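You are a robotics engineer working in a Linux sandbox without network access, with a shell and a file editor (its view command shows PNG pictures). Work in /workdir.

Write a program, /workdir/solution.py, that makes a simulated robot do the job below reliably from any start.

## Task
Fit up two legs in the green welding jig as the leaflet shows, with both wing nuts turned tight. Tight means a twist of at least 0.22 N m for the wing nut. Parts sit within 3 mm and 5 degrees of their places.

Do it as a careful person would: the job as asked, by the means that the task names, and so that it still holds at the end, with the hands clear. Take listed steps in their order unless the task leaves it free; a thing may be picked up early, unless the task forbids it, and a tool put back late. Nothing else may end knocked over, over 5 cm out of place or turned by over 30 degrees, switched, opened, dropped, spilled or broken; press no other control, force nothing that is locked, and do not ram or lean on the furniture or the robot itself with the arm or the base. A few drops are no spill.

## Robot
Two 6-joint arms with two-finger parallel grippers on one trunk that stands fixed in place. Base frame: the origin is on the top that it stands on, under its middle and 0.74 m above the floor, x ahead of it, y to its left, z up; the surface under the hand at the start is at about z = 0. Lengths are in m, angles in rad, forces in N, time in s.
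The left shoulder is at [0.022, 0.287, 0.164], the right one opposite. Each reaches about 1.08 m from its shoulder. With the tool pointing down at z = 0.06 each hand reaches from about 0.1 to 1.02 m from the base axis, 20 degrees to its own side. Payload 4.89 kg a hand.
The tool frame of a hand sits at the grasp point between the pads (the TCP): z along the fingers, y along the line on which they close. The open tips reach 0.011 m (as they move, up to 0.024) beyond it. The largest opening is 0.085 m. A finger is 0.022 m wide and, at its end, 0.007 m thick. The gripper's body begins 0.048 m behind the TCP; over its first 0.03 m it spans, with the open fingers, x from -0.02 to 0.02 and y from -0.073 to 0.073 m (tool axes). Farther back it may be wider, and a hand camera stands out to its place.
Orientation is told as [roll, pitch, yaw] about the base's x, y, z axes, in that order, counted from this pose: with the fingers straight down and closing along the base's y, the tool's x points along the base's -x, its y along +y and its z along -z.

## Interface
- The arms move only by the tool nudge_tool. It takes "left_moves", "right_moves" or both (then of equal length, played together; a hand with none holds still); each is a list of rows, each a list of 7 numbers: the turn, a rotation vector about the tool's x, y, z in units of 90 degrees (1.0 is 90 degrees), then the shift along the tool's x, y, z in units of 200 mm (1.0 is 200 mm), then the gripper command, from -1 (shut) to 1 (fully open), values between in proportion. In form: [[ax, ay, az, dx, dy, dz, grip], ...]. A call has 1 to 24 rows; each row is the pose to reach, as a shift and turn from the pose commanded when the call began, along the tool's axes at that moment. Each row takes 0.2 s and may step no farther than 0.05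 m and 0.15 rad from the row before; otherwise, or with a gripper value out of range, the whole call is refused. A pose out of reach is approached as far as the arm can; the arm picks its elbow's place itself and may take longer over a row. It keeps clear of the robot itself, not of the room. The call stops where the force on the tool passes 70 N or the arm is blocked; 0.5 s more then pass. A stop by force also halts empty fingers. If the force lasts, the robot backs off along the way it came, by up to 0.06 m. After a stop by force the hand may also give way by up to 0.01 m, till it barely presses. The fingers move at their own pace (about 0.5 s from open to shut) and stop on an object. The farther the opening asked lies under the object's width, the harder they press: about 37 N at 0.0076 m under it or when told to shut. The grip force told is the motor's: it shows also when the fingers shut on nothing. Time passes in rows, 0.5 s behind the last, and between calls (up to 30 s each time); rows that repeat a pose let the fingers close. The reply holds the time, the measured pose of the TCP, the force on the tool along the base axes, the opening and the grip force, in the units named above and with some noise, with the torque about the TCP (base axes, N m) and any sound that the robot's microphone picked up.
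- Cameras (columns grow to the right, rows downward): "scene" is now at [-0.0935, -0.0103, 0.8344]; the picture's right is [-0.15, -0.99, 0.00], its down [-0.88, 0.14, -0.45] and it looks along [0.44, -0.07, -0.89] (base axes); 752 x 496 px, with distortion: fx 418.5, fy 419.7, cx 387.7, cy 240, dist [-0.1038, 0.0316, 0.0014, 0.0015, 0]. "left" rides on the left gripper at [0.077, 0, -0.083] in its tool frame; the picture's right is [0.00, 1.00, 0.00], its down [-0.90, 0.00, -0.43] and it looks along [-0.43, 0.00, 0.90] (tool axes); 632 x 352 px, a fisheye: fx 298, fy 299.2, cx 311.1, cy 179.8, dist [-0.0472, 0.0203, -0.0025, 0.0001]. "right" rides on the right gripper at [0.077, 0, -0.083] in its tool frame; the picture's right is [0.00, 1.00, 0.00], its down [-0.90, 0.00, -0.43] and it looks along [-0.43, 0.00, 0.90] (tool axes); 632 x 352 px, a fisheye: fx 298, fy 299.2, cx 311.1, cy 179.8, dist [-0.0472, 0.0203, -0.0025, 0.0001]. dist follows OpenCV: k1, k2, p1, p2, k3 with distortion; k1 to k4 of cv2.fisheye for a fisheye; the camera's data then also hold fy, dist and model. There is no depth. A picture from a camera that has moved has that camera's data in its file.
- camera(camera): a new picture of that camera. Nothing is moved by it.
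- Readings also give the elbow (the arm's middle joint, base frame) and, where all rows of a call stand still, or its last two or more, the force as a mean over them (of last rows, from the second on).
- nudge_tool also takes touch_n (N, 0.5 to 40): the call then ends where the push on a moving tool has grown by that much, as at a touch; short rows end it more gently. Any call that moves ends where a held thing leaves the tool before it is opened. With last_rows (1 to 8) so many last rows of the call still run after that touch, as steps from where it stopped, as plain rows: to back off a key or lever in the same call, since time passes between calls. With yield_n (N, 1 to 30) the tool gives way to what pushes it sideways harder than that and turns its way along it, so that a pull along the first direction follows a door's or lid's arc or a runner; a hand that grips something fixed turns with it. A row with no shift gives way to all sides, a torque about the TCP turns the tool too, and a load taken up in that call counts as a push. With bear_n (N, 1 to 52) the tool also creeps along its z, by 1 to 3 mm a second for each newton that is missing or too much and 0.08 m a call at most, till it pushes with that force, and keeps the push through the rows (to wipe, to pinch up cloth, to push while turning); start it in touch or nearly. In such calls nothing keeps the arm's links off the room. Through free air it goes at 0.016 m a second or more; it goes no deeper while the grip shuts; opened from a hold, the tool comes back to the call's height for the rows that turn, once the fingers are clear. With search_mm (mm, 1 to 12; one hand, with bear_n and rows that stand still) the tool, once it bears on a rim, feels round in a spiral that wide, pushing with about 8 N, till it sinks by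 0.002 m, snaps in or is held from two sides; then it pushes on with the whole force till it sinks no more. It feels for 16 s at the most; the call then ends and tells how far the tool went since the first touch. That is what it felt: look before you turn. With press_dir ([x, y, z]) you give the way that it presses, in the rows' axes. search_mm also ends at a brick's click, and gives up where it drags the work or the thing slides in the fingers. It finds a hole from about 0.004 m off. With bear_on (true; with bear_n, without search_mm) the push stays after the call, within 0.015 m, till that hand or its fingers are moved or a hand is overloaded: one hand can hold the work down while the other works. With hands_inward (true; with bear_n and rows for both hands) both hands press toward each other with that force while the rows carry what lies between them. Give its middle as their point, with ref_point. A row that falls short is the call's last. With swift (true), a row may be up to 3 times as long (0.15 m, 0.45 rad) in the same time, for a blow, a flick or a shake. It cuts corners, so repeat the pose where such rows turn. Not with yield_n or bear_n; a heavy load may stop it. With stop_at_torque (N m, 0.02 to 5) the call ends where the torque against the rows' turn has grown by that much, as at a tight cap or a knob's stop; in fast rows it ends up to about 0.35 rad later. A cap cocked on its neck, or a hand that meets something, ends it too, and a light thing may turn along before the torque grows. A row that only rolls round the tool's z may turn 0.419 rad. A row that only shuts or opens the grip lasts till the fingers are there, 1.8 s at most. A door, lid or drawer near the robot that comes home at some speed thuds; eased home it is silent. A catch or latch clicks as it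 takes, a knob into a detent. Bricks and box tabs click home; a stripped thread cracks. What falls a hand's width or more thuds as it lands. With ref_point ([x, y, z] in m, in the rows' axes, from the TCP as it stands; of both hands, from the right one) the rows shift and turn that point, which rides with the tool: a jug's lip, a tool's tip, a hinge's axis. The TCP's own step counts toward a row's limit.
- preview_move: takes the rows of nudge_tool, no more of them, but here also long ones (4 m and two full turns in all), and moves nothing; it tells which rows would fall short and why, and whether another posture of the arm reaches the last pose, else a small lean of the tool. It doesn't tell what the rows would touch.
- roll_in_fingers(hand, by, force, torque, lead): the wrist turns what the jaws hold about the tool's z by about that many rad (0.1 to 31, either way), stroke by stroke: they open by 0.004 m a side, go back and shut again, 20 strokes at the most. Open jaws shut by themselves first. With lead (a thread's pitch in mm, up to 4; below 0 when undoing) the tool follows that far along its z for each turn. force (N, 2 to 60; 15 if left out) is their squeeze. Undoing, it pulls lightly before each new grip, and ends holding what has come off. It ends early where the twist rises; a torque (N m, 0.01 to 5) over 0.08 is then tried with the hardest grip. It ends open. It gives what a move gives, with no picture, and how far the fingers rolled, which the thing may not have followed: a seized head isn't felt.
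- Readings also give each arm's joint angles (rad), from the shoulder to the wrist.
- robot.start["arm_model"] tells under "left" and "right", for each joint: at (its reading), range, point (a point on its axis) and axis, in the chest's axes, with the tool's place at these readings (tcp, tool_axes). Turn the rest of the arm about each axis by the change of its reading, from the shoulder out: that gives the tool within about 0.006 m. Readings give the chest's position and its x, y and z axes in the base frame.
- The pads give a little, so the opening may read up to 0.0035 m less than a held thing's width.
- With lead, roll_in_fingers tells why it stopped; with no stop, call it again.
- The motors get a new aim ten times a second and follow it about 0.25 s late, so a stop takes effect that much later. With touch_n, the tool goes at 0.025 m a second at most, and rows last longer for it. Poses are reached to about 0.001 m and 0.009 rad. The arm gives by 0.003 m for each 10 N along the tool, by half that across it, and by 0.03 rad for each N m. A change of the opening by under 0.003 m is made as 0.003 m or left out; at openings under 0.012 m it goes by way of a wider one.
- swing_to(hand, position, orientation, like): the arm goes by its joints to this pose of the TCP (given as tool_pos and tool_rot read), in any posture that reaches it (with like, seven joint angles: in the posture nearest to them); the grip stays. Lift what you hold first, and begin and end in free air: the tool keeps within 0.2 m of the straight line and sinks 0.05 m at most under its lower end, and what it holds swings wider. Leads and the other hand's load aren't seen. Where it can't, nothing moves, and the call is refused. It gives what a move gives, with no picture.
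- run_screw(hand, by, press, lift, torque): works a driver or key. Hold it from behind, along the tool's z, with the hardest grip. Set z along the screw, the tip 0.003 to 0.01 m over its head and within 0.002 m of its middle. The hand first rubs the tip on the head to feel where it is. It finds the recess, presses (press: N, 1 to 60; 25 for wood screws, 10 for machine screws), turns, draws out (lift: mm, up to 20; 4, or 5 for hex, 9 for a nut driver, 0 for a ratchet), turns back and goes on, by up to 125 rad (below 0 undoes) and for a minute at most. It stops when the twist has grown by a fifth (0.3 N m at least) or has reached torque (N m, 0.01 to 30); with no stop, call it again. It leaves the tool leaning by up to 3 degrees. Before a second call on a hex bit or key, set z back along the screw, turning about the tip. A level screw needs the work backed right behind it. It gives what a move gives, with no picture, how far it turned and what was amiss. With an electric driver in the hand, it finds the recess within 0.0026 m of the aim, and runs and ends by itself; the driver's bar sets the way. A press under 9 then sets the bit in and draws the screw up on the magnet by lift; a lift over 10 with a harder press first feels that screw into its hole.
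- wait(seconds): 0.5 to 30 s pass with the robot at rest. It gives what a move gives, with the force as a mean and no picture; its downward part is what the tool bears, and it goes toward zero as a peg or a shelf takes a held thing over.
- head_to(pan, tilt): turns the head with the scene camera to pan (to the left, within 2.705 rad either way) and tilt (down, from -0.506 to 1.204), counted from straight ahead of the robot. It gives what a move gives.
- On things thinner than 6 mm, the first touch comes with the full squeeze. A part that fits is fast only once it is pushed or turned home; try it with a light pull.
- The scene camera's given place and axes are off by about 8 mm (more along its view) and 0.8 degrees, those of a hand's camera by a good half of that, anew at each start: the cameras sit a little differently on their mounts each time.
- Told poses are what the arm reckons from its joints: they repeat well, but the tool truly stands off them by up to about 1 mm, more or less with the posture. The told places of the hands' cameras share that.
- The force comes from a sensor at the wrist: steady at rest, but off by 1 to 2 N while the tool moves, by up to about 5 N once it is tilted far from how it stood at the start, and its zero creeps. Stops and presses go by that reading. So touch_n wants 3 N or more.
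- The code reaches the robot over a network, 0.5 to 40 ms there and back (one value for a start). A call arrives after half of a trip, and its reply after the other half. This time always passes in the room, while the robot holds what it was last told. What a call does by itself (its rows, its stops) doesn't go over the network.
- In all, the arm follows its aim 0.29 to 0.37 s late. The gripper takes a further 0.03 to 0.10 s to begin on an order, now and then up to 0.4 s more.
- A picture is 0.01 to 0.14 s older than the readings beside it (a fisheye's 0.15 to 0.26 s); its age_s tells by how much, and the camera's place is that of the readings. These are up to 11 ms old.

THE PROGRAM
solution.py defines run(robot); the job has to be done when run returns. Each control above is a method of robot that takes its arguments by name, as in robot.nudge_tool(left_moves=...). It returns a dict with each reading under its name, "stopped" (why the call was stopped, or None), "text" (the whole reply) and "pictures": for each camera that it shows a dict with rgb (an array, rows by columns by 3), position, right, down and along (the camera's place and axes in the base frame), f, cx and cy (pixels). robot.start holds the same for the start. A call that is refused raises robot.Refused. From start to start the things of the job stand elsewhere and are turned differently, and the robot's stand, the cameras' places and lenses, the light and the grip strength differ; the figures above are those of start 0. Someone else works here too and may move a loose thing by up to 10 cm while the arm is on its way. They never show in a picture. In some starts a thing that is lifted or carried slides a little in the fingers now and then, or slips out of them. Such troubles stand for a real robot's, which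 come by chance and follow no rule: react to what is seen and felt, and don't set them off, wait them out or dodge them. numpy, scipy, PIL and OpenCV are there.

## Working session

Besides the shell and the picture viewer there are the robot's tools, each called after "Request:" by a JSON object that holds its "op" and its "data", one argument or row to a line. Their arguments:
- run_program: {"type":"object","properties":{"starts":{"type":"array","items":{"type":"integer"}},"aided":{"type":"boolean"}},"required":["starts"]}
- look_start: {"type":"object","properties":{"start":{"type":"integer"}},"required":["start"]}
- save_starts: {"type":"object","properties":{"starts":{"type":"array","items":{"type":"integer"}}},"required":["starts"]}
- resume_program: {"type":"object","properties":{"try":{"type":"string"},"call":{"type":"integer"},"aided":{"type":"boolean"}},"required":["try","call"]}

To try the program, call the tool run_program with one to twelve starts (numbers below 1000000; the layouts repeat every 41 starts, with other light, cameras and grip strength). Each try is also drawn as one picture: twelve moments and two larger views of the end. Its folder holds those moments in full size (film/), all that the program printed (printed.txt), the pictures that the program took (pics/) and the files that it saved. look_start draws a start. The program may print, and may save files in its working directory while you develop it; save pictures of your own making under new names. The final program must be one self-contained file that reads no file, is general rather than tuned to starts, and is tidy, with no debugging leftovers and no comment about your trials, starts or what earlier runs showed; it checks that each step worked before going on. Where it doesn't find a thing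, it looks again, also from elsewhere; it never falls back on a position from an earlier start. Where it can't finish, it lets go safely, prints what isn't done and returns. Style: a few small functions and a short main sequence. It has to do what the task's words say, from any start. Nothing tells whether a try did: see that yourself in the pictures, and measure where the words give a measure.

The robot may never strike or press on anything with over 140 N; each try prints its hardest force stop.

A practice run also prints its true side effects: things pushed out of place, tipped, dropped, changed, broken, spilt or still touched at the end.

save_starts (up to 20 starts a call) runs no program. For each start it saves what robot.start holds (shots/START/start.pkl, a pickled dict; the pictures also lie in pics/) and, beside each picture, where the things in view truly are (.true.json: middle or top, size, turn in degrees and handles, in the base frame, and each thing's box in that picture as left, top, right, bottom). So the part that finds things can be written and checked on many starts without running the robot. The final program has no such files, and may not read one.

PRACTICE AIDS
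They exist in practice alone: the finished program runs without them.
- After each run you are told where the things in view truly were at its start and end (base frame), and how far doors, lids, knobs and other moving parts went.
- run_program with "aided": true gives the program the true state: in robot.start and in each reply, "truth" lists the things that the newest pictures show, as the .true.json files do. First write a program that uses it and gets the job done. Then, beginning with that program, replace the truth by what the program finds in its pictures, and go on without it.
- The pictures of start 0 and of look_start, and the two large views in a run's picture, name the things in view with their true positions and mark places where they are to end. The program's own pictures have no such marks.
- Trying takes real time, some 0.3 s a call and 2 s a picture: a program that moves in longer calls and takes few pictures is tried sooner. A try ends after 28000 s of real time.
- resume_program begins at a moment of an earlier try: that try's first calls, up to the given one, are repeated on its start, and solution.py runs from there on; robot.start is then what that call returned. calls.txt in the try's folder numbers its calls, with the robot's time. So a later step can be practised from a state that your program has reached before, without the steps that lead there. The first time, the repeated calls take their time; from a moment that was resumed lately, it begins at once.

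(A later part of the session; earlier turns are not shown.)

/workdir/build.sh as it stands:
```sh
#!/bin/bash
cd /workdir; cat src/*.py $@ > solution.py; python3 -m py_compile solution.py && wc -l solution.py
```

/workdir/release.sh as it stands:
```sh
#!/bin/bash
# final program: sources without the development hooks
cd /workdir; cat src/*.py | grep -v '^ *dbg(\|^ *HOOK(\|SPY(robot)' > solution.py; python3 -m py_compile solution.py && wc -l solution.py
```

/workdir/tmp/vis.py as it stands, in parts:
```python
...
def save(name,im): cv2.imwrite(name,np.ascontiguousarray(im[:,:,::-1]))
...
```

Request:
{"op": "run_program", "data": {
  "starts": [2050,2054,2059,2062,2068,2075],
  "aided": false
}}

```text
start 2050: the program ran to its end; ended at 1648 s after 769 calls; force stops 1, the hardest at 70 N; side effects: none; picture: runs/044_start2050/film.png
truly, at the start (base frame, m): fixing plate middle [0.36, 0.259, 0.02], turned -79.0 degrees; short bar middle [0.2, 0.333, 0.008], turned -90.0 degrees; short bar middle [0.177, 0.247, 0.008], turned -101.0 degrees; long bar middle [0.406, -0.319, 0.065], turned -93.0 degrees; clamp bridge middle [0.327, -0.48, 0.01], turned -82.0 degrees; fixing plate middle [0.376, 0.17, 0.02], turned -79.0 degrees; short bar middle [0.165, 0.107, 0.008], turned -90.0 degrees; short bar middle [0.192, 0.17, 0.008], turned -99.0 degrees; long bar middle [0.403, -0.379, 0.065], turned -93.0 degrees; clamp bridge middle [0.249, -0.355, 0.01], turned -88.0 degrees; wing nut middle [0.389, -0.219, 0.008], turned 11.0 degrees; wing nut middle [0.482, -0.387, 0.009], turned 44.0 degrees; leaflet middle [0.59, 0.072, 0.133], turned -103.0 degrees; post block middle [0.404, -0.349, 0.014], turned -93.0 degrees; plate stand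 middle [0.368, 0.215, 0.012], turned -79.0 degrees
truly, at the end (base frame, m): fixing plate middle [0.343, 0.027, 0.026], turned -90.0 degrees; short bar middle [0.38, -0.139, 0.032], turned 0.0 degrees; short bar middle [0.331, -0.09, 0.032], turned -90.0 degrees; long bar middle [0.38, -0.09, 0.084], turned -90.0 degrees; clamp bridge middle [0.343, 0.027, 0.038], turned -135.0 degrees; fixing plate middle [0.343, -0.128, 0.026], turned -91.0 degrees; short bar middle [0.33, -0.009, 0.032], turned 90.0 degrees; short bar middle [0.38, 0.04, 0.032], turned 180.0 degrees; long bar middle [0.38, -0.01, 0.084], turned 90.0 degrees; clamp bridge middle [0.343, -0.128, 0.038], turned -45.0 degrees; wing nut middle [0.343, -0.127, 0.06], turned -118.0 degrees; wing nut middle [0.343, 0.027, 0.06], turned 13.0 degrees; post block middle [0.405, -0.347, 0.014], turned -92.0 degrees; plate stand middle [0.368, 0.215, 0.012], turned -79.0 degrees
Trouble with a short bar: the fingers did not close on it.
Trouble with a short bar: it slipped from the fingers.
Trouble with a long bar: stopped in row 15 (right hand): the held thing left the tool; the commanded pose is now the measured one.

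start 2054: the program ran to its end; ended at 1538 s after 716 calls; force stops 0; side effects: none; picture: runs/044_start2054/film.png
truly, at the start (base frame, m): fixing plate middle [0.38, 0.311, 0.02], turned -62.0 degrees; short bar middle [0.198, 0.343, 0.008], turned -103.0 degrees; short bar middle [0.198, 0.248, 0.008], turned -103.0 degrees; long bar middle [0.417, -0.272, 0.065], turned -117.0 degrees; clamp bridge middle [0.454, -0.08, 0.01], turned -124.0 degrees; fixing plate middle [0.422, 0.231, 0.02], turned -62.0 degrees; short bar middle [0.162, 0.173, 0.008], turned -79.0 degrees; short bar middle [0.263, 0.196, 0.008], turned -109.0 degrees; long bar middle [0.39, -0.326, 0.065], turned -117.0 degrees; clamp bridge middle [0.253, -0.252, 0.01], turned 138.0 degrees; wing nut middle [0.255, -0.404, 0.009], turned -7.0 degrees; post block middle [0.403, -0.299, 0.014], turned -117.0 degrees; leaflet middle [0.649, -0.028, 0.133], turned -94.0 degrees; plate stand middle [0.401, 0.271, 0.012], turned -62.0 degrees
truly, at the end (base frame, m): fixing plate middle [0.343, 0.026, 0.026], turned -90.0 degrees; short bar middle [0.331, -0.09, 0.032], turned -90.0 degrees; short bar middle [0.38, -0.14, 0.032], turned 180.0 degrees; long bar middle [0.38, -0.09, 0.084], turned -90.0 degrees; clamp bridge middle [0.342, -0.128, 0.038], turned 135.0 degrees; fixing plate middle [0.343, -0.127, 0.026], turned 0.0 degrees; short bar middle [0.38, 0.039, 0.032], turned 0.0 degrees; short bar middle [0.331, -0.01, 0.032], turned 90.0 degrees; long bar middle [0.38, -0.01, 0.084], turned 90.0 degrees; clamp bridge middle [0.344, 0.026, 0.038], turned 45.0 degrees; wing nut middle [0.343, 0.027, 0.06], turned -112.0 degrees; wing nut middle [0.343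, -0.127, 0.06], turned 152.0 degrees; post block middle [0.403, -0.299, 0.014], turned -117.0 degrees; plate stand middle [0.401, 0.271, 0.012], turned -62.0 degrees
Trouble with a short bar: the fingers did not close on it.
Trouble with a clamp bridge: it slipped from the fingers.
Trouble with a wing nut: it slipped from the fingers.

start 2059: the program ran to its end; ended at 1193 s after 560 calls; force stops 0; side effects: none; picture: runs/044_start2059/film.png
truly, at the start (base frame, m): fixing plate middle [0.47, 0.151, 0.02], turned -75.0 degrees; short bar middle [0.284, 0.26, 0.008], turned -93.0 degrees; short bar middle [0.299, 0.191, 0.008], turned -105.0 degrees; long bar middle [0.496, -0.249, 0.065], turned -88.0 degrees; clamp bridge middle [0.309, -0.396, 0.01], turned 30.0 degrees; fixing plate middle [0.493, 0.064, 0.02], turned -75.0 degrees; short bar middle [0.29, 0.135, 0.008], turned -69.0 degrees; short bar middle [0.363, 0.069, 0.008], turned -62.0 degrees; long bar middle [0.498, -0.309, 0.065], turned -88.0 degrees; clamp bridge middle [0.148, -0.161, 0.01], turned -75.0 degrees; wing nut middle [0.155, -0.508, 0.009], turned 27.0 degrees; wing nut middle [0.473, -0.392, 0.009], turned 78.0 degrees; post block middle [0.497, -0.279, 0.014], turned -88.0 degrees; leaflet middle [0.658, -0.156, 0.133], turned -89.0 degrees; plate stand middle [0.481, 0.108, 0.012], turned -75.0 degrees
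truly, at the end (base frame, m): fixing plate middle [0.343, -0.074, 0.026], turned -90.0 degrees; short bar middle [0.379, -0.239, 0.032], turned -180.0 degrees; short bar middle [0.331, -0.19, 0.032], turned 90.0 degrees; long bar middle [0.38, -0.11, 0.084], turned -180.0 degrees; clamp bridge middle [0.343, -0.073, 0.038], turned 45.0 degrees; fixing plate middle [0.343, -0.227, 0.026], turned 0.0 degrees; short bar middle [0.38, -0.061, 0.032], turned 0.0 degrees; short bar middle [0.33, -0.11, 0.032], turned 90.0 degrees; long bar middle [0.38, -0.191, 0.084], turned 90.0 degrees; clamp bridge middle [0.342, -0.227, 0.038], turned 135.0 degrees; wing nut middle [0.343, -0.073, 0.06], turned -4.0 degrees; wing nut middle [0.343, -0.227, 0.06], turned 93.0 degrees; post block middle [0.496, -0.279, 0.014], turned -88.0 degrees

start 2062: the program ran to its end; ended at 1680 s after 750 calls; force stops 0; side effects: none; picture: runs/044_start2062/film.png
truly, at the start (base frame, m): fixing plate middle [0.356, 0.442, 0.02], turned -92.0 degrees; short bar middle [0.171, 0.501, 0.008], turned -94.0 degrees; short bar middle [0.378, 0.51, 0.008], turned -69.0 degrees; long bar middle [0.348, -0.078, 0.065], turned -88.0 degrees; clamp bridge middle [0.461, 0.089, 0.01], turned -85.0 degrees; fixing plate middle [0.353, 0.352, 0.02], turned -92.0 degrees; short bar middle [0.163, 0.288, 0.008], turned -97.0 degrees; short bar middle [0.155, 0.227, 0.008], turned -96.0 degrees; long bar middle [0.35, -0.138, 0.065], turned -88.0 degrees; clamp bridge middle [0.541, -0.159, 0.01], turned -9.0 degrees; wing nut middle [0.248, 0.009, 0.008], turned -91.0 degrees; wing nut middle [0.112, -0.173, 0.009], turned -62.0 degrees; post block middle [0.349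, -0.108, 0.014], turned -88.0 degrees; plate stand middle [0.355, 0.397, 0.012], turned -92.0 degrees; leaflet middle [0.626, 0.258, 0.133], turned -100.0 degrees
truly, at the end (base frame, m): fixing plate middle [0.344, 0.227, 0.026], turned 0.0 degrees; short bar middle [0.33, 0.11, 0.032], turned -90.0 degrees; short bar middle [0.33, 0.189, 0.032], turned 90.0 degrees; long bar middle [0.38, 0.19, 0.084], turned 0.0 degrees; clamp bridge middle [0.343, 0.227, 0.038], turned -135.0 degrees; fixing plate middle [0.344, 0.073, 0.026], turned 0.0 degrees; short bar middle [0.381, 0.06, 0.032], turned 31.0 degrees; short bar middle [0.38, 0.24, 0.032], turned 180.0 degrees; long bar middle [0.38, 0.11, 0.084], turned 0.0 degrees; clamp bridge middle [0.343, 0.074, 0.038], turned -45.0 degrees; wing nut middle [0.343, 0.073, 0.06], turned 125.0 degrees; wing nut middle [0.343, 0.227, 0.06], turned 98.0 degrees; plate stand middle [0.355, 0.397, 0.012], turned -92.0 degrees; leaflet middle [0.626, 0.258, 0.133], turned -100.0 degrees
Trouble with a short bar: it slipped from the fingers.
Trouble with a short bar: it slipped from the fingers.
Trouble with a wing nut: it slipped from the fingers.
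Trouble with a wing nut: stopped in row 7 (right hand): the held thing left the tool; the commanded pose is now the measured one.
Trouble with a wing nut: it slipped from the fingers.

start 2068: the program ran to its end; ended at 1146 s after 547 calls; force stops 0; side effects: none; picture: runs/044_start2068/film.png
truly, at the start (base frame, m): fixing plate middle [0.472, 0.257, 0.02], turned -108.0 degrees; short bar middle [0.225, 0.306, 0.008], turned -103.0 degrees; short bar middle [0.154, 0.245, 0.008], turned -63.0 degrees; long bar middle [0.476, -0.197, 0.065], turned -112.0 degrees; clamp bridge middle [0.441, -0.374, 0.01], turned -126.0 degrees; fixing plate middle [0.444, 0.172, 0.02], turned -108.0 degrees; short bar middle [0.261, 0.206, 0.008], turned -102.0 degrees; short bar middle [0.173, 0.101, 0.008], turned -82.0 degrees; long bar middle [0.453, -0.252, 0.065], turned -112.0 degrees; clamp bridge middle [0.17, 0.025, 0.01], turned 38.0 degrees; wing nut middle [0.268, -0.363, 0.009], turned 52.0 degrees; wing nut middle [0.153, -0.346, 0.009], turned 67.0 degrees; leaflet middle [0.663, -0.043, 0.133], turned -90.0 degrees; post block middle [0.465, -0.225, 0.014], turned -112.0 degrees; plate stand middle [0.458, 0.214, 0.012], turned -108.0 degrees
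truly, at the end (base frame, m): fixing plate middle [0.344, 0.027, 0.026], turned -90.0 degrees; short bar middle [0.331, -0.09, 0.032], turned -90.0 degrees; short bar middle [0.38, -0.139, 0.032], turned 0.0 degrees; long bar middle [0.38, -0.09, 0.084], turned -90.0 degrees; clamp bridge middle [0.344, 0.026, 0.038], turned -135.0 degrees; fixing plate middle [0.343, -0.128, 0.026], turned -90.0 degrees; short bar middle [0.331, -0.01, 0.032], turned 90.0 degrees; short bar middle [0.38, 0.039, 0.032], turned 0.0 degrees; long bar middle [0.38, -0.01, 0.084], turned 90.0 degrees; clamp bridge middle [0.343, -0.128, 0.038], turned 135.0 degrees; wing nut middle [0.343, 0.027, 0.06], turned 120.0 degrees; wing nut middle [0.343, -0.127, 0.06], turned 95.0 degrees; post block middle [0.465, -0.225, 0.014], turned -112.0 degrees; plate stand middle [0.458, 0.214, 0.012], turned -108.0 degrees

start 2075: the program ran to its end; ended at 1219 s after 564 calls; force stops 0; side effects: none; picture: runs/044_start2075/film.png
truly, at the start (base frame, m): fixing plate middle [0.435, 0.234, 0.02], turned -64.0 degrees; short bar middle [0.325, 0.309, 0.008], turned -117.0 degrees; short bar middle [0.188, 0.269, 0.008], turned -75.0 degrees; long bar middle [0.339, -0.291, 0.065], turned -98.0 degrees; clamp bridge middle [0.217, -0.296, 0.01], turned -99.0 degrees; fixing plate middle [0.474, 0.153, 0.02], turned -64.0 degrees; short bar middle [0.22, 0.204, 0.008], turned -80.0 degrees; short bar middle [0.276, 0.15, 0.008], turned -104.0 degrees; long bar middle [0.331, -0.351, 0.065], turned -98.0 degrees; clamp bridge middle [0.468, -0.185, 0.01], turned -39.0 degrees; wing nut middle [0.134, -0.205, 0.009], turned 79.0 degrees; wing nut middle [0.235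, -0.177, 0.009], turned -122.0 degrees; leaflet middle [0.655, -0.139, 0.133], turned -92.0 degrees; plate stand middle [0.455, 0.193, 0.012], turned -64.0 degrees; post block middle [0.335, -0.321, 0.014], turned -98.0 degrees
truly, at the end (base frame, m): fixing plate middle [0.344, 0.026, 0.026], turned -90.0 degrees; short bar middle [0.331, -0.01, 0.032], turned 90.0 degrees; short bar middle [0.38, -0.139, 0.032], turned 0.0 degrees; long bar middle [0.38, -0.091, 0.084], turned -90.0 degrees; clamp bridge middle [0.343, -0.126, 0.038], turned 135.0 degrees; fixing plate middle [0.343, -0.128, 0.026], turned 0.0 degrees; short bar middle [0.331, -0.09, 0.032], turned 90.0 degrees; short bar middle [0.38, 0.039, 0.032], turned 0.0 degrees; long bar middle [0.38, -0.01, 0.084], turned -90.0 degrees; clamp bridge middle [0.343, 0.027, 0.038], turned -135.0 degrees; wing nut middle [0.343, -0.127, 0.06], turned 116.0 degrees; wing nut middle [0.343, 0.027, 0.06], turned 93.0 degrees; post block middle [0.335, -0.321, 0.014], turned -98.0 degrees
```

```bash
cd /workdir; ls runs/044_start2062/pics | tail -n 30 | tr '\n' ' '; echo; grep -v "nudge_tool$\|wait$\|camera$" runs/044_start2050/calls.txt | head -40; cat runs/044_start2050/printed.txt; ls runs/044_start2050/pics | wc -l
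```

```text
654_right.json 654_right.png 657_right.json 657_right.png 660_right.json 660_right.png 673_right.json 673_right.png 676_right.json 676_right.png 755_right.json 755_right.png 758_right.json 758_right.png 763_left.json 763_left.png 766_left.json 766_left.png 781_left.json 781_left.png 784_left.json 784_left.png 789_right.json 789_right.png 792_right.json 792_right.png 805_right.json 805_right.png 808_right.json 808_right.png 
Trouble with a short bar: the fingers did not close on it.
Trouble with a short bar: it slipped from the fingers.
Trouble with a long bar: stopped in row 15 (right hand): the held thing left the tool; the commanded pose is now the measured one.
232
```

View /workdir/runs/044_start2050/film.png

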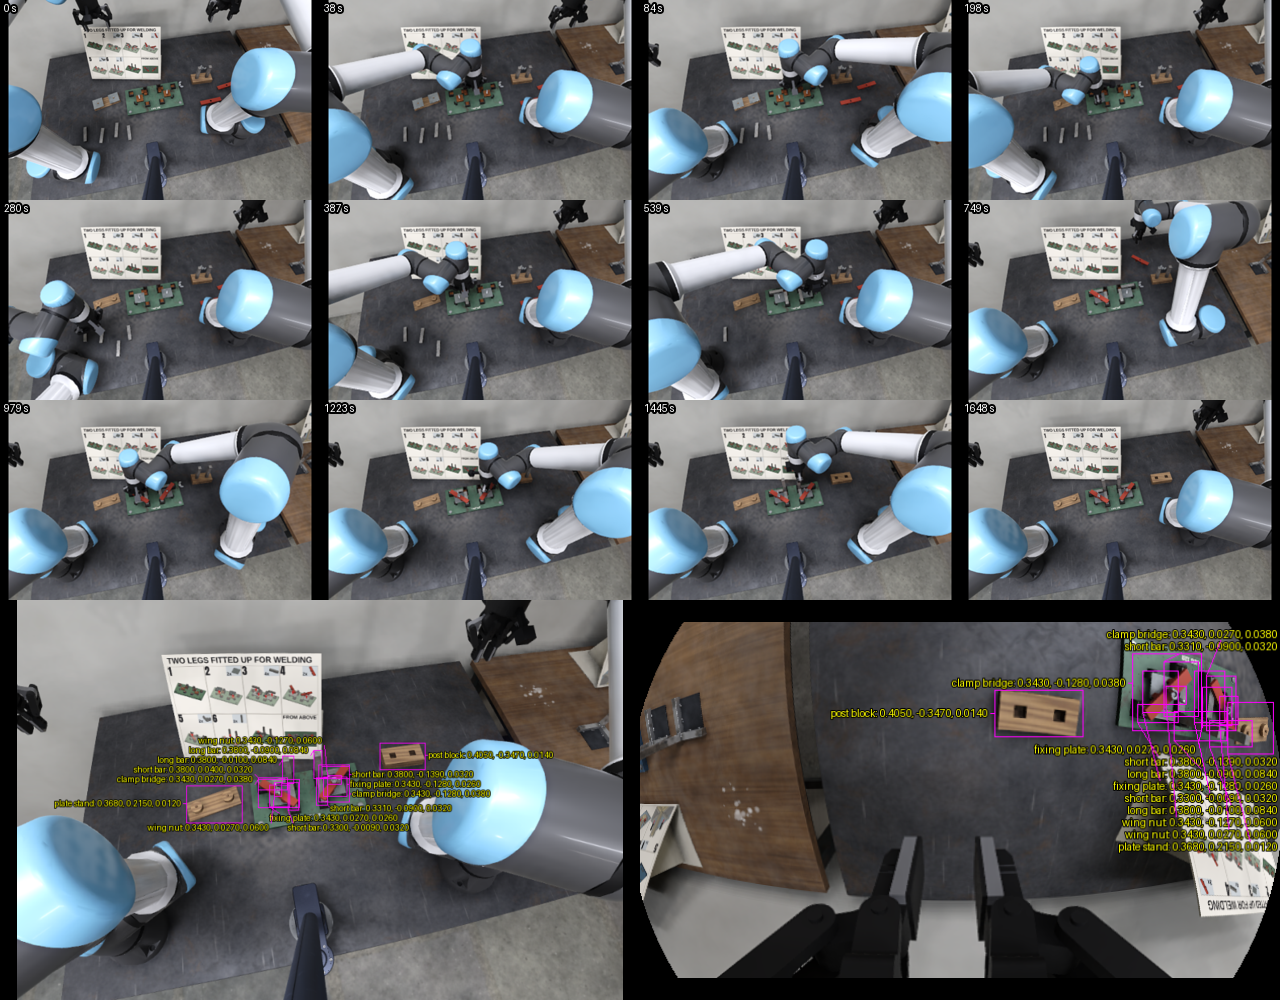

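```bash
cd /workdir/runs/044_start2062/pics; python3 - <<'E'
from PIL import Image
ims=[Image.open(f).convert('RGB') for f in ['781_left.png','784_left.png','805_right.png','808_right.png']]
W=Image.new('RGB',(1264,704))
for k,i in enumerate(ims): W.paste(i,(632*(k%2),352*(k//2)))
W.save('/workdir/tmp/v.png')
E
```

```text
(no output)
```

View /workdir/tmp/v.png

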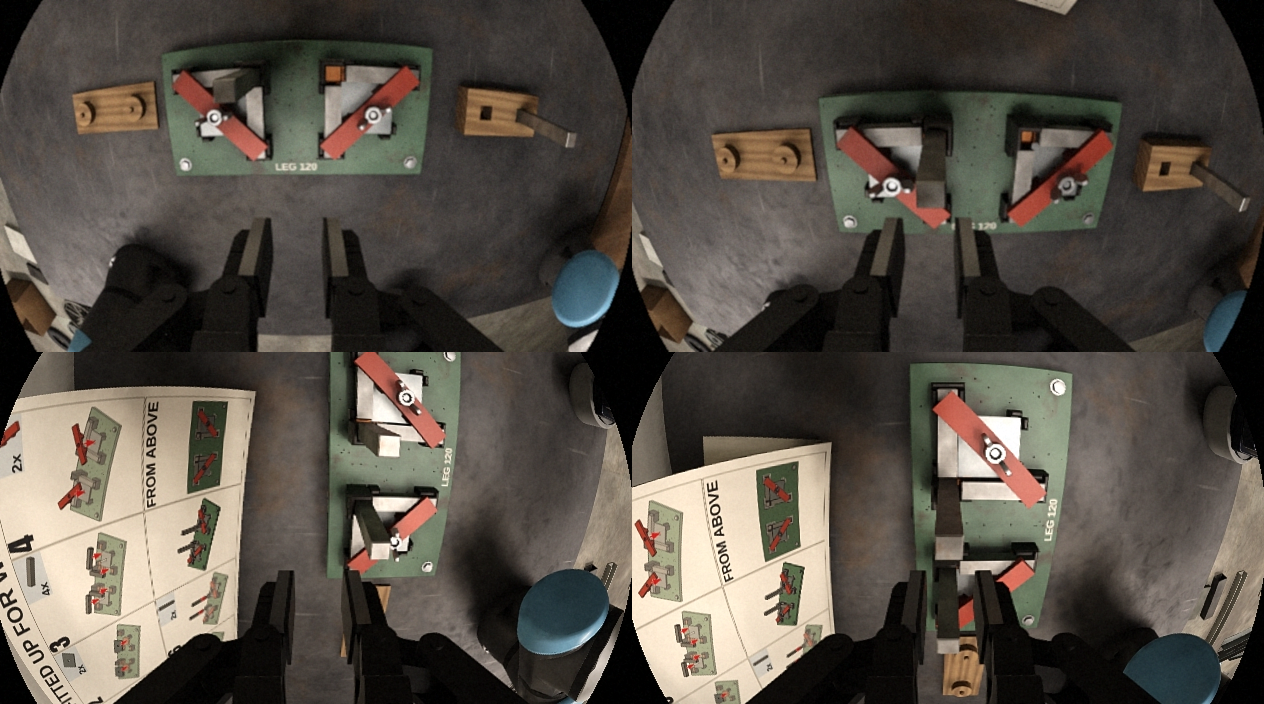

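```bash
cd /workdir/runs/044_start2050; python3 - <<'E'
L=[l.split() for l in open('calls.txt')]
t0=0;out=[]
for l in L:
    n,t,k=int(l[0]),float(l[1]),l[3]
    if k=='wait': t0=t; continue
    if k=='camera': out.append(f'[C{n}]')
    else: out.append(f'{t-t0:.1f}')
    t0=t
print(' '.join(out))
E
cat /workdir/dev/base.py | head -70
```

```text
1.9 2.8 [C4] 4.7 [C7] 4.3 [C10] 3.9 [C13] 3.4 [C16] 2.7 [C19] 2.9 [C22] 3.6 [C25] 3.7 [C28] 5.7 3.3 [C32] 4.6 [C35] 4.3 [C38] 3.9 [C41] 3.5 [C44] 2.6 [C47] 2.7 [C50] 3.7 [C53] 3.7 [C56] 34.4 6.1 1.6 [C61] 1.5 [C64] 1.1 2.2 1.2 1.9 2.4 1.5 2.9 2.2 16.9 1.6 1.3 2.3 8.0 17.2 1.9 1.4 3.3 2.3 1.4 2.3 1.4 [C87] 1.5 [C90] 5.7 1.8 [C94] 1.5 [C97] 1.1 2.2 1.2 1.9 2.8 1.5 3.4 2.3 8.6 1.3 2.2 1.5 [C111] 1.4 [C114] 4.2 [C117] 1.8 [C120] 1.1 2.3 1.2 1.2 2.3 3.2 [C128] 3.9 [C131] 4.9 4.9 [C135] 3.1 [C138] 2.9 [C141] 5.9 [C144] 1.9 [C147] 1.1 2.2 1.3 2.0 1.2 2.3 4.9 2.6 [C157] 3.7 [C160] 5.0 4.9 [C164] 3.0 [C167] 3.1 [C170] 2.5 [C173] 1.6 [C176] 1.1 2.3 1.2 1.8 2.7 1.4 3.6 2.3 1.4 2.1 1.6 [C189] 1.7 [C192] 14.9 2.1 [C196] 3.1 [C199] 1.1 2.2 1.2 1.9 3.8 1.1 1.4 2.4 1.5 2.0 3.0 [C212] 1.7 [C215] 1.1 2.2 1.3 1.8 5.5 4.4 1.5 4.0 2.2 2.1 2.2 1.5 [C229] 1.5 [C232] 10.5 0.9 [C236] 3.3 [C239] 1.0 2.3 1.2 1.9 4.2 1.1 1.4 2.4 1.3 2.0 5.6 1.9 [C253] 1.6 [C256] 1.1 2.3 1.2 1.8 4.5 1.5 3.7 2.3 2.1 2.0 1.5 [C269] 1.4 [C272] 7.8 0.9 [C276] 3.7 [C279] 1.1 2.2 1.2 1.9 4.6 1.1 1.6 2.3 1.2 2.3 3.6 [C292] 1.6 [C295] 1.1 2.3 1.2 1.9 5.4 5.1 1.4 3.5 2.2 2.3 2.2 1.5 [C309] 1.5 [C312] 17.6 3.6 5.1 [C317] 2.9 [C320] 1.1 2.2 1.2 1.9 5.5 1.4 1.0 1.5 2.3 1.2 2.1 1.9 [C334] 1.5 [C337] 1.1 2.2 1.3 1.8 4.9 1.2 3.6 2.3 1.6 2.1 1.4 [C350] 1.5 [C353] 9.0 [C356] 3.4 [C359] 1.1 2.3 1.2 1.8 5.5 4.1 1.0 1.5 2.2 1.2 1.9 5.6 1.8 [C374] 1.5 [C377] 1.1 2.2 1.3 1.8 4.9 1.2 1.9 2.2 5.2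 1.0 2.1 1.6 [C391] 1.7 [C394] 6.2 [C397] 3.1 [C400] 1.1 2.2 1.9 1.9 5.0 1.1 1.6 2.3 1.2 2.2 5.9 [C413] 1.6 [C416] 1.1 2.2 1.2 1.9 5.3 3.4 0.9 1.6 5.3 5.5 1.2 4.5 1.6 1.4 5.5 1.2 4.5 1.6 1.5 5.4 1.4 4.5 1.6 1.5 5.4 1.3 4.4 1.6 1.5 5.4 1.3 4.4 1.6 1.3 5.4 1.5 4.4 1.7 1.2 5.4 1.3 4.4 1.7 1.2 5.5 1.2 4.4 1.7 1.6 5.5 1.2 4.4 1.7 1.2 5.5 1.2 4.5 1.6 1.4 5.5 1.2 4.5 1.6 1.9 5.4 1.2 4.5 1.6 1.5 1.1 1.2 1.3 1.2 2.1 1.4 [C493] 1.7 [C496] 17.6 [C499] 1.8 [C502] 1.1 2.2 1.3 1.8 2.3 1.0 1.7 2.4 1.2 2.3 6.9 1.0 [C516] 4.0 [C519] 1.1 2.3 1.8 1.9 5.1 2.2 1.0 1.5 2.4 1.2 2.0 5.7 0.8 [C534] 1.5 [C537] 1.1 2.2 1.2 1.9 2.8 0.9 1.8 5.3 5.7 1.6 4.5 1.6 1.4 5.5 1.2 4.5 1.6 1.4 5.5 1.2 4.5 1.6 1.5 5.6 1.4 4.5 1.6 1.5 5.4 1.3 4.4 1.7 1.4 5.4 1.7 4.4 1.7 1.4 5.5 1.2 4.4 1.7 1.4 5.5 1.2 4.5 1.6 1.4 5.5 1.2 4.5 1.6 1.4 5.5 1.2 4.5 1.6 1.5 5.4 1.2 4.5 1.6 1.5 5.7 1.2 4.5 1.6 1.4 1.5 1.2 1.3 1.2 1.0 2.1 1.5 [C614] 1.4 [C617] 5.3 [C620] 1.7 [C623] 1.1 2.2 1.5 1.8 5.5 4.4 1.5 2.7 2.2 5.2 17.2 1.6 1.5 2.7 2.2 5.1 17.2 1.6 1.5 3.4 2.3 1.6 2.1 1.6 [C649] 1.7 [C652] 5.8 1.3 [C656] 1.9 [C659] 1.0 2.3 1.2 1.9 3.4 1.5 3.4 2.3 1.4 2.3 1.6 [C672] 1.7 [C675] 17.4 [C678] 1.7 [C681] 1.1 2.2 1.2 1.9 3.7 1.2 2.0 1.9 [C691] 3.1 [C694] 3.1 [C697] 4.9 4.7 [C701] 3.5 [C704] 6.6 [C707] 1.6 [C710] 1.1 2.3 1.2 1.9 3.6 1.5 3.7 2.2 1.5 2.3 1.8 [C723] 1.9 [C726] 20.5 [C729] 1.7 [C732] 1.1 2.2 1.3 1.8 4.9 3.2 1.1 1.4 2.4 1.3 2.0 5.3 1.8 [C747] 1.7 [C750] 1.1 2.2 1.3 1.8 4.9 1.4 3.5 2.3 1.4 2.1 1.9 [C763] 1.8 [C766] 1.3 5.3 1.8


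import pickle, functools, resource, time
np.set_printoptions(precision=4,suppress=True,linewidth=170)
LOG=open('dev.txt','w')
def dbg(*a): print(*a,file=LOG,flush=True)
class Spy:
    def __init__(s,r): s.r=r; s.start=r.start; s.Refused=r.Refused; s.truth=r.start.get('truth'); s.n=0; s.last=r.start; s.side='left'
    def __getattr__(s,name):
        def call(**kw):
            rep=getattr(s.r,name)(**kw); s.n+=1
            if rep.get('truth'): s.truth=rep['truth']
            if 't' in rep:
                s.last=rep
                side='left' if 'left_moves' in kw or kw.get('hand')=='left' else 'right' if 'right_moves' in kw or kw.get('hand')=='right' else getattr(s,'side','left')
                s.side=side
                extra=[l for l in rep['text'].split('\n') if not l.startswith(('t:','left_','right_','chest','head pan','left joints','right joints'))]
                dbg(f"#{s.n} t{rep['t']} {name[:5]} {side[0]}",len(kw.get(side+'_moves',[])),{k:v for k,v in kw.items() if 'moves' not in k} or '',rep[side+'_tool_pos'],rep[side+'_tool_rot'],'F',rep[side+'_force'],'T',rep[side+'_wrist_torque'],'gap',rep[side+'_finger_gap'],rep[side+'_grasp_force'],*extra)
            elif name=='preview_move': dbg(f'#{s.n} preview',rep['text'][:160])
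            else: dbg(f'#{s.n}',name,kw)
            return rep
        return call
    def things(s,name): return [t for t in s.truth if t['name']==name]
```

```bash
cd /workdir; cp solution.py tmp/release_v6.py; cp -r src tmp/src_v6; grep -n "DROP" dev/hook.py | head -5; ./build.sh dev/base.py dev/hook.py; wc -l solution.py
```

```text
1:SHOTS=[]; STATES=[]; SEARCHES=[]; DROP=0; CELL=None
22:    if tag=='hover' and DROP and not move.result and CELL.doubt==0 and len(CELL.fitted)>=FIRST and RNG.random()<DROP:
25:        ld=arm.load; arm.grip(arm.gap+0.008); arm.grip(0); dbg('DROPPED',d); raise Trouble('dropped for practice')
1320 solution.py
1320 solution.py
```

Request:
{"op": "run_program", "data": {
  "starts": [2050],
  "aided": true
}}

```text
start 2050: the program ran to its end; ended at 1323 s after 645 calls; force stops 0; side effects: none; picture: runs/045_start2050/film.png
truly, at the start (base frame, m): fixing plate middle [0.36, 0.259, 0.02], turned -79.0 degrees; short bar middle [0.2, 0.333, 0.008], turned -90.0 degrees; short bar middle [0.177, 0.247, 0.008], turned -101.0 degrees; long bar middle [0.406, -0.319, 0.065], turned -93.0 degrees; clamp bridge middle [0.327, -0.48, 0.01], turned -82.0 degrees; fixing plate middle [0.376, 0.17, 0.02], turned -79.0 degrees; short bar middle [0.165, 0.107, 0.008], turned -90.0 degrees; short bar middle [0.192, 0.17, 0.008], turned -99.0 degrees; long bar middle [0.403, -0.379, 0.065], turned -93.0 degrees; clamp bridge middle [0.249, -0.355, 0.01], turned -88.0 degrees; wing nut middle [0.389, -0.219, 0.008], turned 11.0 degrees; wing nut middle [0.482, -0.387, 0.009], turned 44.0 degrees; leaflet middle [0.59, 0.072, 0.133], turned -103.0 degrees; post block middle [0.404, -0.349, 0.014], turned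 -93.0 degrees; plate stand middle [0.368, 0.215, 0.012], turned -79.0 degrees
truly, at the end (base frame, m): fixing plate middle [0.344, 0.027, 0.026], turned -90.0 degrees; short bar middle [0.38, -0.139, 0.032], turned 0.0 degrees; short bar middle [0.331, -0.09, 0.032], turned -90.0 degrees; long bar middle [0.38, -0.09, 0.084], turned -90.0 degrees; clamp bridge middle [0.343, 0.028, 0.038], turned -135.0 degrees; fixing plate middle [0.343, -0.127, 0.026], turned -90.0 degrees; short bar middle [0.38, 0.039, 0.032], turned 0.0 degrees; short bar middle [0.331, -0.01, 0.032], turned 90.0 degrees; long bar middle [0.38, -0.01, 0.084], turned -90.0 degrees; clamp bridge middle [0.342, -0.128, 0.038], turned -45.0 degrees; wing nut middle [0.343, -0.127, 0.06], turned 107.0 degrees; wing nut middle [0.343, 0.027, 0.06], turned 7.0 degrees; post block middle [0.405, -0.348, 0.014], turned -92.0 degrees; plate stand middle [0.368, 0.215, 0.012], turned -79.0 degrees
Trouble with a clamp bridge: it slipped from the fingers.
fitted 12 t 1322.7 calls 645 MB 313 cpu 103
```

```bash
cd /workdir; cat > solution.py <<'E'
def run(robot):
    s = robot.start
    print(s.get("stopped"), [(k, s[k]) for k in s if k.endswith(("force", "tool_pos", "gap")) or k == "t"])
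E
cd runs/044_start2050/pics; ls | grep png | tr '\n' ' ' | sed 's/.png//g; s/_left/L/g; s/_right/R/g'
```

```text
000L 000R 000_scene 005L 009L 013L 016L 020L 023L 027L 031L 034L 039R 043R 047R 051R 054R 058R 061R 065R 069R 076L 079L 108L 111L 116L 119L 135L 138L 142L 145L 154L 157L 162L 165L 168L 172L 175L 186L 189L 194L 197L 200L 203L 206L 220L 224L 228L 232L 246L 249L 264L 267L 271L 275L 290L 293L 307L 310L 314L 317L 331L 334L 349L 352L 358R 361R 376R 379R 392R 395R 399R 402R 418R 421R 435R 438R 442R 445R 458R 461R 542R 545R 549R 552R 566R 569R 585R 588R 668R 671R 674R 677R 704R 707R 711R 714R 728R 731R 734R 737R 747R 750R 753R 757R 760R 764R 767R 780R 783R 786R 789R 805R 808R 821R 824R 
```

Request:
{"op": "resume_program", "data": {
  "try": "044_start2050",
  "call": 620,
  "aided": true
}}

```text
start 2050: the program ran to its end; ended at 1323 s after 0 calls; force stops 1, the hardest at 70 N; side effects: none; picture: runs/046_start2050/film.png
truly, at the start (base frame, m): fixing plate middle [0.36, 0.259, 0.02], turned -79.0 degrees; short bar middle [0.2, 0.333, 0.008], turned -90.0 degrees; short bar middle [0.177, 0.247, 0.008], turned -101.0 degrees; long bar middle [0.406, -0.319, 0.065], turned -93.0 degrees; clamp bridge middle [0.327, -0.48, 0.01], turned -82.0 degrees; fixing plate middle [0.376, 0.17, 0.02], turned -79.0 degrees; short bar middle [0.165, 0.107, 0.008], turned -90.0 degrees; short bar middle [0.192, 0.17, 0.008], turned -99.0 degrees; long bar middle [0.403, -0.379, 0.065], turned -93.0 degrees; clamp bridge middle [0.249, -0.355, 0.01], turned -88.0 degrees; wing nut middle [0.389, -0.219, 0.008], turned 11.0 degrees; wing nut middle [0.482, -0.387, 0.009], turned 44.0 degrees; leaflet middle [0.59, 0.072, 0.133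], turned -103.0 degrees; post block middle [0.404, -0.349, 0.014], turned -93.0 degrees; plate stand middle [0.368, 0.215, 0.012], turned -79.0 degrees
truly, at the end (base frame, m): fixing plate middle [0.343, 0.027, 0.026], turned -90.0 degrees; short bar middle [0.38, -0.139, 0.032], turned 0.0 degrees; short bar middle [0.331, -0.09, 0.032], turned -90.0 degrees; long bar middle [0.406, -0.319, 0.065], turned -93.0 degrees; clamp bridge middle [0.343, 0.027, 0.038], turned -135.0 degrees; fixing plate middle [0.343, -0.128, 0.026], turned -91.0 degrees; short bar middle [0.33, -0.009, 0.032], turned 90.0 degrees; short bar middle [0.38, 0.04, 0.032], turned 180.0 degrees; long bar middle [0.403, -0.379, 0.065], turned -93.0 degrees; clamp bridge middle [0.343, -0.128, 0.038], turned -45.0 degrees; wing nut middle [0.343, -0.127, 0.06], turned -118.0 degrees; wing nut middle [0.343, 0.027, 0.06], turned 13.0 degrees; post block middle [0.404, -0.349, 0.014], turned -93.0 degrees; plate stand middle [0.368, 0.215, 0.012], turned -79.0 degrees; leaflet middle [0.59, 0.072, 0.133], turned -103.0 degrees
None [('t', 1322.7), ('left_tool_pos', [0.4206, 0.4705, 0.3704]), ('left_force', [1.8, -2.1, 1.6]), ('left_finger_gap', 0.0213), ('left_grasp_force', 0.1), ('right_tool_pos', [0.4582, -0.3306, 0.2346]), ('right_force', [-0.1, 0.7, -1.0]), ('right_finger_gap', 0.0281), ('right_grasp_force', 0.0)]
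```

Request:
{"op": "resume_program", "data": {
  "try": "044_start2050",
  "call": 128,
  "aided": true
}}

```text
start 2050: the program ran to its end; ended at 281 s after 0 calls; force stops 0; side effects: none; picture: runs/047_start2050/film.png
truly, at the start (base frame, m): fixing plate middle [0.36, 0.259, 0.02], turned -79.0 degrees; short bar middle [0.2, 0.333, 0.008], turned -90.0 degrees; short bar middle [0.177, 0.247, 0.008], turned -101.0 degrees; long bar middle [0.406, -0.319, 0.065], turned -93.0 degrees; clamp bridge middle [0.327, -0.48, 0.01], turned -82.0 degrees; fixing plate middle [0.376, 0.17, 0.02], turned -79.0 degrees; short bar middle [0.165, 0.107, 0.008], turned -90.0 degrees; short bar middle [0.192, 0.17, 0.008], turned -99.0 degrees; long bar middle [0.403, -0.379, 0.065], turned -93.0 degrees; clamp bridge middle [0.249, -0.355, 0.01], turned -88.0 degrees; wing nut middle [0.389, -0.219, 0.008], turned 11.0 degrees; wing nut middle [0.482, -0.387, 0.009], turned 44.0 degrees; leaflet middle [0.59, 0.072, 0.133], turned -103.0 degrees; post block middle [0.404, -0.349, 0.014], turned -93.0 degrees; plate stand middle [0.368, 0.215, 0.012], turned -79.0 degrees
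truly, at the end (base frame, m): fixing plate middle [0.343, 0.027, 0.026], turned -91.0 degrees; short bar middle [0.2, 0.333, 0.008], turned -90.0 degrees; short bar middle [0.177, 0.247, 0.008], turned -101.0 degrees; long bar middle [0.406, -0.319, 0.065], turned -93.0 degrees; clamp bridge middle [0.327, -0.48, 0.01], turned -82.0 degrees; fixing plate middle [0.343, -0.128, 0.026], turned -91.0 degrees; short bar middle [0.165, 0.107, 0.008], turned -90.0 degrees; short bar middle [0.097, 0.169, 0.008], turned -98.0 degrees; long bar middle [0.403, -0.379, 0.065], turned -93.0 degrees; clamp bridge middle [0.249, -0.355, 0.01], turned -88.0 degrees; wing nut middle [0.389, -0.219, 0.008], turned 11.0 degrees; wing nut middle [0.482, -0.387, 0.009], turned 44.0 degrees; plate stand middle [0.368, 0.215, 0.012], turned -79.0 degrees; post block middle [0.404, -0.349, 0.014], turned -93.0 degrees
None [('t', 280.5), ('left_tool_pos', [0.1671, 0.2155, 0.1895]), ('left_force', [0.7, -0.7, 1.3]), ('left_finger_gap', 0.012), ('left_grasp_force', 0.1), ('right_tool_pos', [0.42, -0.4701, 0.3698]), ('right_force', [-0.2, 0.6, -0.9]), ('right_finger_gap', 0.0), ('right_grasp_force', 32.5)]
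```

Request:
{"op": "resume_program", "data": {
  "try": "044_start2050",
  "call": 403,
  "aided": true
}}

```text
start 2050: the program ran to its end; ended at 798 s after 0 calls; force stops 0; side effects: fu nut1 is still touched; picture: runs/048_start2050/film.png
truly, at the start (base frame, m): fixing plate middle [0.36, 0.259, 0.02], turned -79.0 degrees; short bar middle [0.2, 0.333, 0.008], turned -90.0 degrees; short bar middle [0.177, 0.247, 0.008], turned -101.0 degrees; long bar middle [0.406, -0.319, 0.065], turned -93.0 degrees; clamp bridge middle [0.327, -0.48, 0.01], turned -82.0 degrees; fixing plate middle [0.376, 0.17, 0.02], turned -79.0 degrees; short bar middle [0.165, 0.107, 0.008], turned -90.0 degrees; short bar middle [0.192, 0.17, 0.008], turned -99.0 degrees; long bar middle [0.403, -0.379, 0.065], turned -93.0 degrees; clamp bridge middle [0.249, -0.355, 0.01], turned -88.0 degrees; wing nut middle [0.389, -0.219, 0.008], turned 11.0 degrees; wing nut middle [0.482, -0.387, 0.009], turned 44.0 degrees; leaflet middle [0.59, 0.072, 0.133], turned -103.0 degrees; post block middle [0.404, -0.349, 0.014], turned -93.0 degrees; plate stand middle [0.368, 0.215, 0.012], turned -79.0 degrees
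truly, at the end (base frame, m): fixing plate middle [0.343, 0.027, 0.026], turned -91.0 degrees; short bar middle [0.38, -0.139, 0.032], turned 0.0 degrees; short bar middle [0.331, -0.09, 0.032], turned -90.0 degrees; long bar middle [0.406, -0.319, 0.065], turned -93.0 degrees; clamp bridge middle [0.342, 0.027, 0.038], turned -135.0 degrees; fixing plate middle [0.343, -0.128, 0.026], turned -91.0 degrees; short bar middle [0.206, 0.142, 0.008], turned 59.0 degrees; short bar middle [0.38, 0.039, 0.032], turned -180.0 degrees; long bar middle [0.403, -0.379, 0.065], turned -93.0 degrees; clamp bridge middle [0.343, -0.128, 0.038], turned -45.0 degrees; wing nut middle [0.389, -0.219, 0.008], turned 11.0 degrees; wing nut middle [0.483, -0.386, 0.009], turned 45.0 degrees; post block middle [0.404, -0.349, 0.014], turned -93.0 degrees
None [('t', 798.0), ('left_tool_pos', [0.418, 0.4695, 0.3742]), ('left_force', [0.9, -1.2, 0.9]), ('left_mean force', [1.13, -1.01, 0.86]), ('left_finger_gap', 0.0213), ('left_grasp_force', 0.1), ('right_tool_pos', [0.4943, -0.3971, 0.0219]), ('right_force', [1.8, -1.1, 7.9]), ('right_mean force', [1.41, -0.99, 7.7]), ('right_finger_gap', 0.0395), ('right_grasp_force', 40.2)]
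```

Request:
{"op": "resume_program", "data": {
  "try": "044_start2050",
  "call": 522,
  "aided": true
}}

```text
start 2050: the program ran to its end; ended at 1083 s after 0 calls; force stops 0; side effects: none; picture: runs/049_start2050/film.png
truly, at the start (base frame, m): fixing plate middle [0.36, 0.259, 0.02], turned -79.0 degrees; short bar middle [0.2, 0.333, 0.008], turned -90.0 degrees; short bar middle [0.177, 0.247, 0.008], turned -101.0 degrees; long bar middle [0.406, -0.319, 0.065], turned -93.0 degrees; clamp bridge middle [0.327, -0.48, 0.01], turned -82.0 degrees; fixing plate middle [0.376, 0.17, 0.02], turned -79.0 degrees; short bar middle [0.165, 0.107, 0.008], turned -90.0 degrees; short bar middle [0.192, 0.17, 0.008], turned -99.0 degrees; long bar middle [0.403, -0.379, 0.065], turned -93.0 degrees; clamp bridge middle [0.249, -0.355, 0.01], turned -88.0 degrees; wing nut middle [0.389, -0.219, 0.008], turned 11.0 degrees; wing nut middle [0.482, -0.387, 0.009], turned 44.0 degrees; leaflet middle [0.59, 0.072, 0.133], turned -103.0 degrees; post block middle [0.404, -0.349, 0.014], turned -93.0 degrees; plate stand middle [0.368, 0.215, 0.012], turned -79.0 degrees
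truly, at the end (base frame, m): fixing plate middle [0.343, 0.027, 0.026], turned -90.0 degrees; short bar middle [0.38, -0.139, 0.032], turned 0.0 degrees; short bar middle [0.331, -0.09, 0.032], turned -90.0 degrees; long bar middle [0.406, -0.319, 0.065], turned -93.0 degrees; clamp bridge middle [0.342, 0.026, 0.037], turned -134.0 degrees; fixing plate middle [0.343, -0.128, 0.026], turned -91.0 degrees; short bar middle [0.206, 0.142, 0.008], turned 59.0 degrees; short bar middle [0.38, 0.039, 0.032], turned -180.0 degrees; long bar middle [0.403, -0.379, 0.065], turned -93.0 degrees; clamp bridge middle [0.343, -0.128, 0.038], turned -45.0 degrees; wing nut middle [0.389, -0.219, 0.008], turned 11.0 degrees; wing nut middle [0.343, 0.027, 0.06], turned -72.0 degrees; post block middle [0.404, -0.349, 0.014], turned -93.0 degrees
None [('t', 1083.3), ('left_tool_pos', [0.418, 0.4695, 0.3742]), ('left_force', [1.2, -1.3, 1.2]), ('left_mean force', [1.39, -1.19, 1.43]), ('left_finger_gap', 0.0213), ('left_grasp_force', 0.1), ('right_tool_pos', [0.0991, -0.1626, 0.1424]), ('right_force', [0.1, 0.2, -0.1]), ('right_mean force', [-0.16, 0.24, -0.26]), ('right_finger_gap', 0.0), ('right_grasp_force', 29.5)]
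```

```bash
cd /workdir; ./release.sh; grep -h "^#" runs/0[234]*/dev.txt | sed 's/.*gap [0-9.]* [0-9.-]* *//' | sed 's/[0-9][0-9.]*/N/g' | cut -c1-110 | sort | uniq -c | sort -rn | head -24; sed -n '403p;522p' runs/044_start2050/calls.txt
```

```text
1237 solution.py
  34938 
   3699 #N camera {'camera': 'right'}
   3421 #N camera {'camera': 'left'}
    510 stopped in row N (right hand): the force on the tool changed by as much as was asked; the commanded pose now l
    388 stopped in row N (left hand): the force on the tool changed by as much as was asked; the commanded pose now li
    311 stops so far: N, the hardest at N N
    296 stops so far: N
     97 stopped in row N (right hand): the torque grew by the amount asked; the commanded pose is now the measured one
     42 stopped in row N (left hand): the held thing left the tool; the commanded pose is now the measured one
     37 the right tool went since the first touch: [-N, N, -N] stopped in row N (right hand): it sank and bears again,
     31 the right tool went since the first touch: [-N, -N, -N] stopped in row N (right hand): it sank and bears again
     30 stopped in row N (right hand): the held thing left the tool; the commanded pose is now the measured one
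     26 the right tool went since the first touch: [N, N, -N] stopped in row N (right hand): it sank and bears again, 
     24 the right tool went since the first touch: [N, -N, -N] stopped in row N (right hand): it sank and bears again,
     24 hardest press of base, trunk or arm so far: N N stops so far: N
     16 the left tool went since the first touch: [-N, N, -N] stopped in row N (left hand): it sank and bears again, o
     13 the right wrist leant on something, up to N N hardest press of base, trunk or arm so far: N N stops so far: N 
     13 #N preview every row is in reach
     12 right hand out of reach, approached as far as the arm can: row N (row N: the arm would meet the robot's body; 
     12 #N preview right hand would fall short: row N (row N: the arm would meet the robot's body; short by N m and N 
     11 the left tool went since the first touch: [-N, N, -N]
     10 #N preview right hand would fall short: row N, N (row N: the arm would meet the robot's body; short by N m and
      9 the right tool went since the first touch: [-N, N, -N]
      9 heard: thud
403 798.0 s nudge_tool
522 1086.5 s nudge_tool
```

```bash
cd /workdir; for f in runs/0[234]*/dev.txt; do n=$(grep -n -m1 "stops so far" $f | cut -d: -f1); if [ -n "$n" ]; then echo "== $f"; sed -n "$((n-1)),${n}p" $f | cut -c1-420; fi; done
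```

```text
== runs/022_start4/dev.txt
#249 t541.3 nudge r 8 {'touch_n': 6} [0.3885, -0.4805, 0.0203] [0.002, 0.0, 0.005] F [-0.8, 0.8, 0.5] T [-0.06, -0.1, 0.0] gap 0.068 0.1
#250 t542.1 nudge r 2  [0.3887, -0.4801, 0.0224] [0.007, 0.0, 0.007] F [-1.9, 1.1, 5.5] T [0.14, -0.07, 0.04] gap 0.0548 0.7 stops so far: 1, the hardest at 70 N stopped in row 1 (right hand): the force on the tool passed its limit at 70 N (the readings are from after the stop); the commanded pose is now the measured one
== runs/024_start28/dev.txt
#356 t681.7 nudge r 6  [0.5439, -0.4976, 0.1121] [0.002, 0.002, -0.783] F [0.2, 0.2, -3.3] T [-0.04, 0.05, -0.03] gap 0.0081 37.5
#357 t687.7 nudge r 22  [0.5831, -0.5154, 0.0955] [-1.028, -0.005, -2.356] F [-1.0, -1.4, -3.6] T [0.18, 0.04, -0.2] gap 0.0081 37.5 the right wrist leant on something, up to 70 N stops so far: 1 stopped in row 22 (right hand): the arm was blocked; the commanded pose is now the measured one
== runs/024_start30/dev.txt
#620 camera {'camera': 'right'}
#621 t1286.0 nudge r 11  [0.5949, -0.4935, 0.1324] [0.014, 0.605, -0.002] F [-0.2, -1.2, 0.4] T [0.15, -0.1, -0.05] gap 0.0283 0.0 the right wrist leant on something, up to 315 N hardest press of base, trunk or arm so far: 285 N stops so far: 1 stopped in row 10 (right hand): the arm was blocked (hand on something outside); the commanded pose is now the measured one
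== runs/024_start31/dev.txt
#493 camera {'camera': 'right'}
#494 t997.9 nudge r 12  [0.6183, -0.2194, 0.1216] [0.014, 0.602, 0.417] F [-1.6, 0.0, 0.5] T [0.01, -0.26, 0.05] gap 0.0515 0.0 the right wrist leant on something, up to 73 N hardest press of base, trunk or arm so far: 72 N stops so far: 1 stopped in row 9 (right hand): the arm was blocked (hand on something outside); the commanded pose is now the measured one
```

```bash
cd /workdir; cat > solution.py <<'E'
def run(robot):
    s = robot.start
    print(s.get("stopped"), [(k, s[k]) for k in s if k.endswith(("force", "tool_pos", "gap")) or k == "t"])
E
sed -n '500,545p' runs/044_start2050/calls.txt | awk '{printf "%s:%s ", $1, $2}'
```

```text
500:1049.0 501:1050.0 502:1050.0 503:1051.1 504:1053.3 505:1054.6 506:1056.4 507:1058.7 508:1059.7 509:1061.4 510:1063.8 511:1065.0 512:1067.3 513:1074.2 514:1075.2 515:1076.2 516:1076.3 517:1080.3 518:1081.3 519:1081.3 520:1082.4 521:1084.7 522:1086.5 523:1088.4 524:1093.5 525:1095.7 526:1096.7 527:1098.2 528:1100.6 529:1101.8 530:1103.8 531:1109.5 532:1110.3 533:1111.3 534:1111.3 535:1112.8 536:1113.8 537:1113.8 538:1114.9 539:1117.1 540:1118.3 541:1120.2 542:1123.0 543:1123.9 544:1125.7 545:1131.0 
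```

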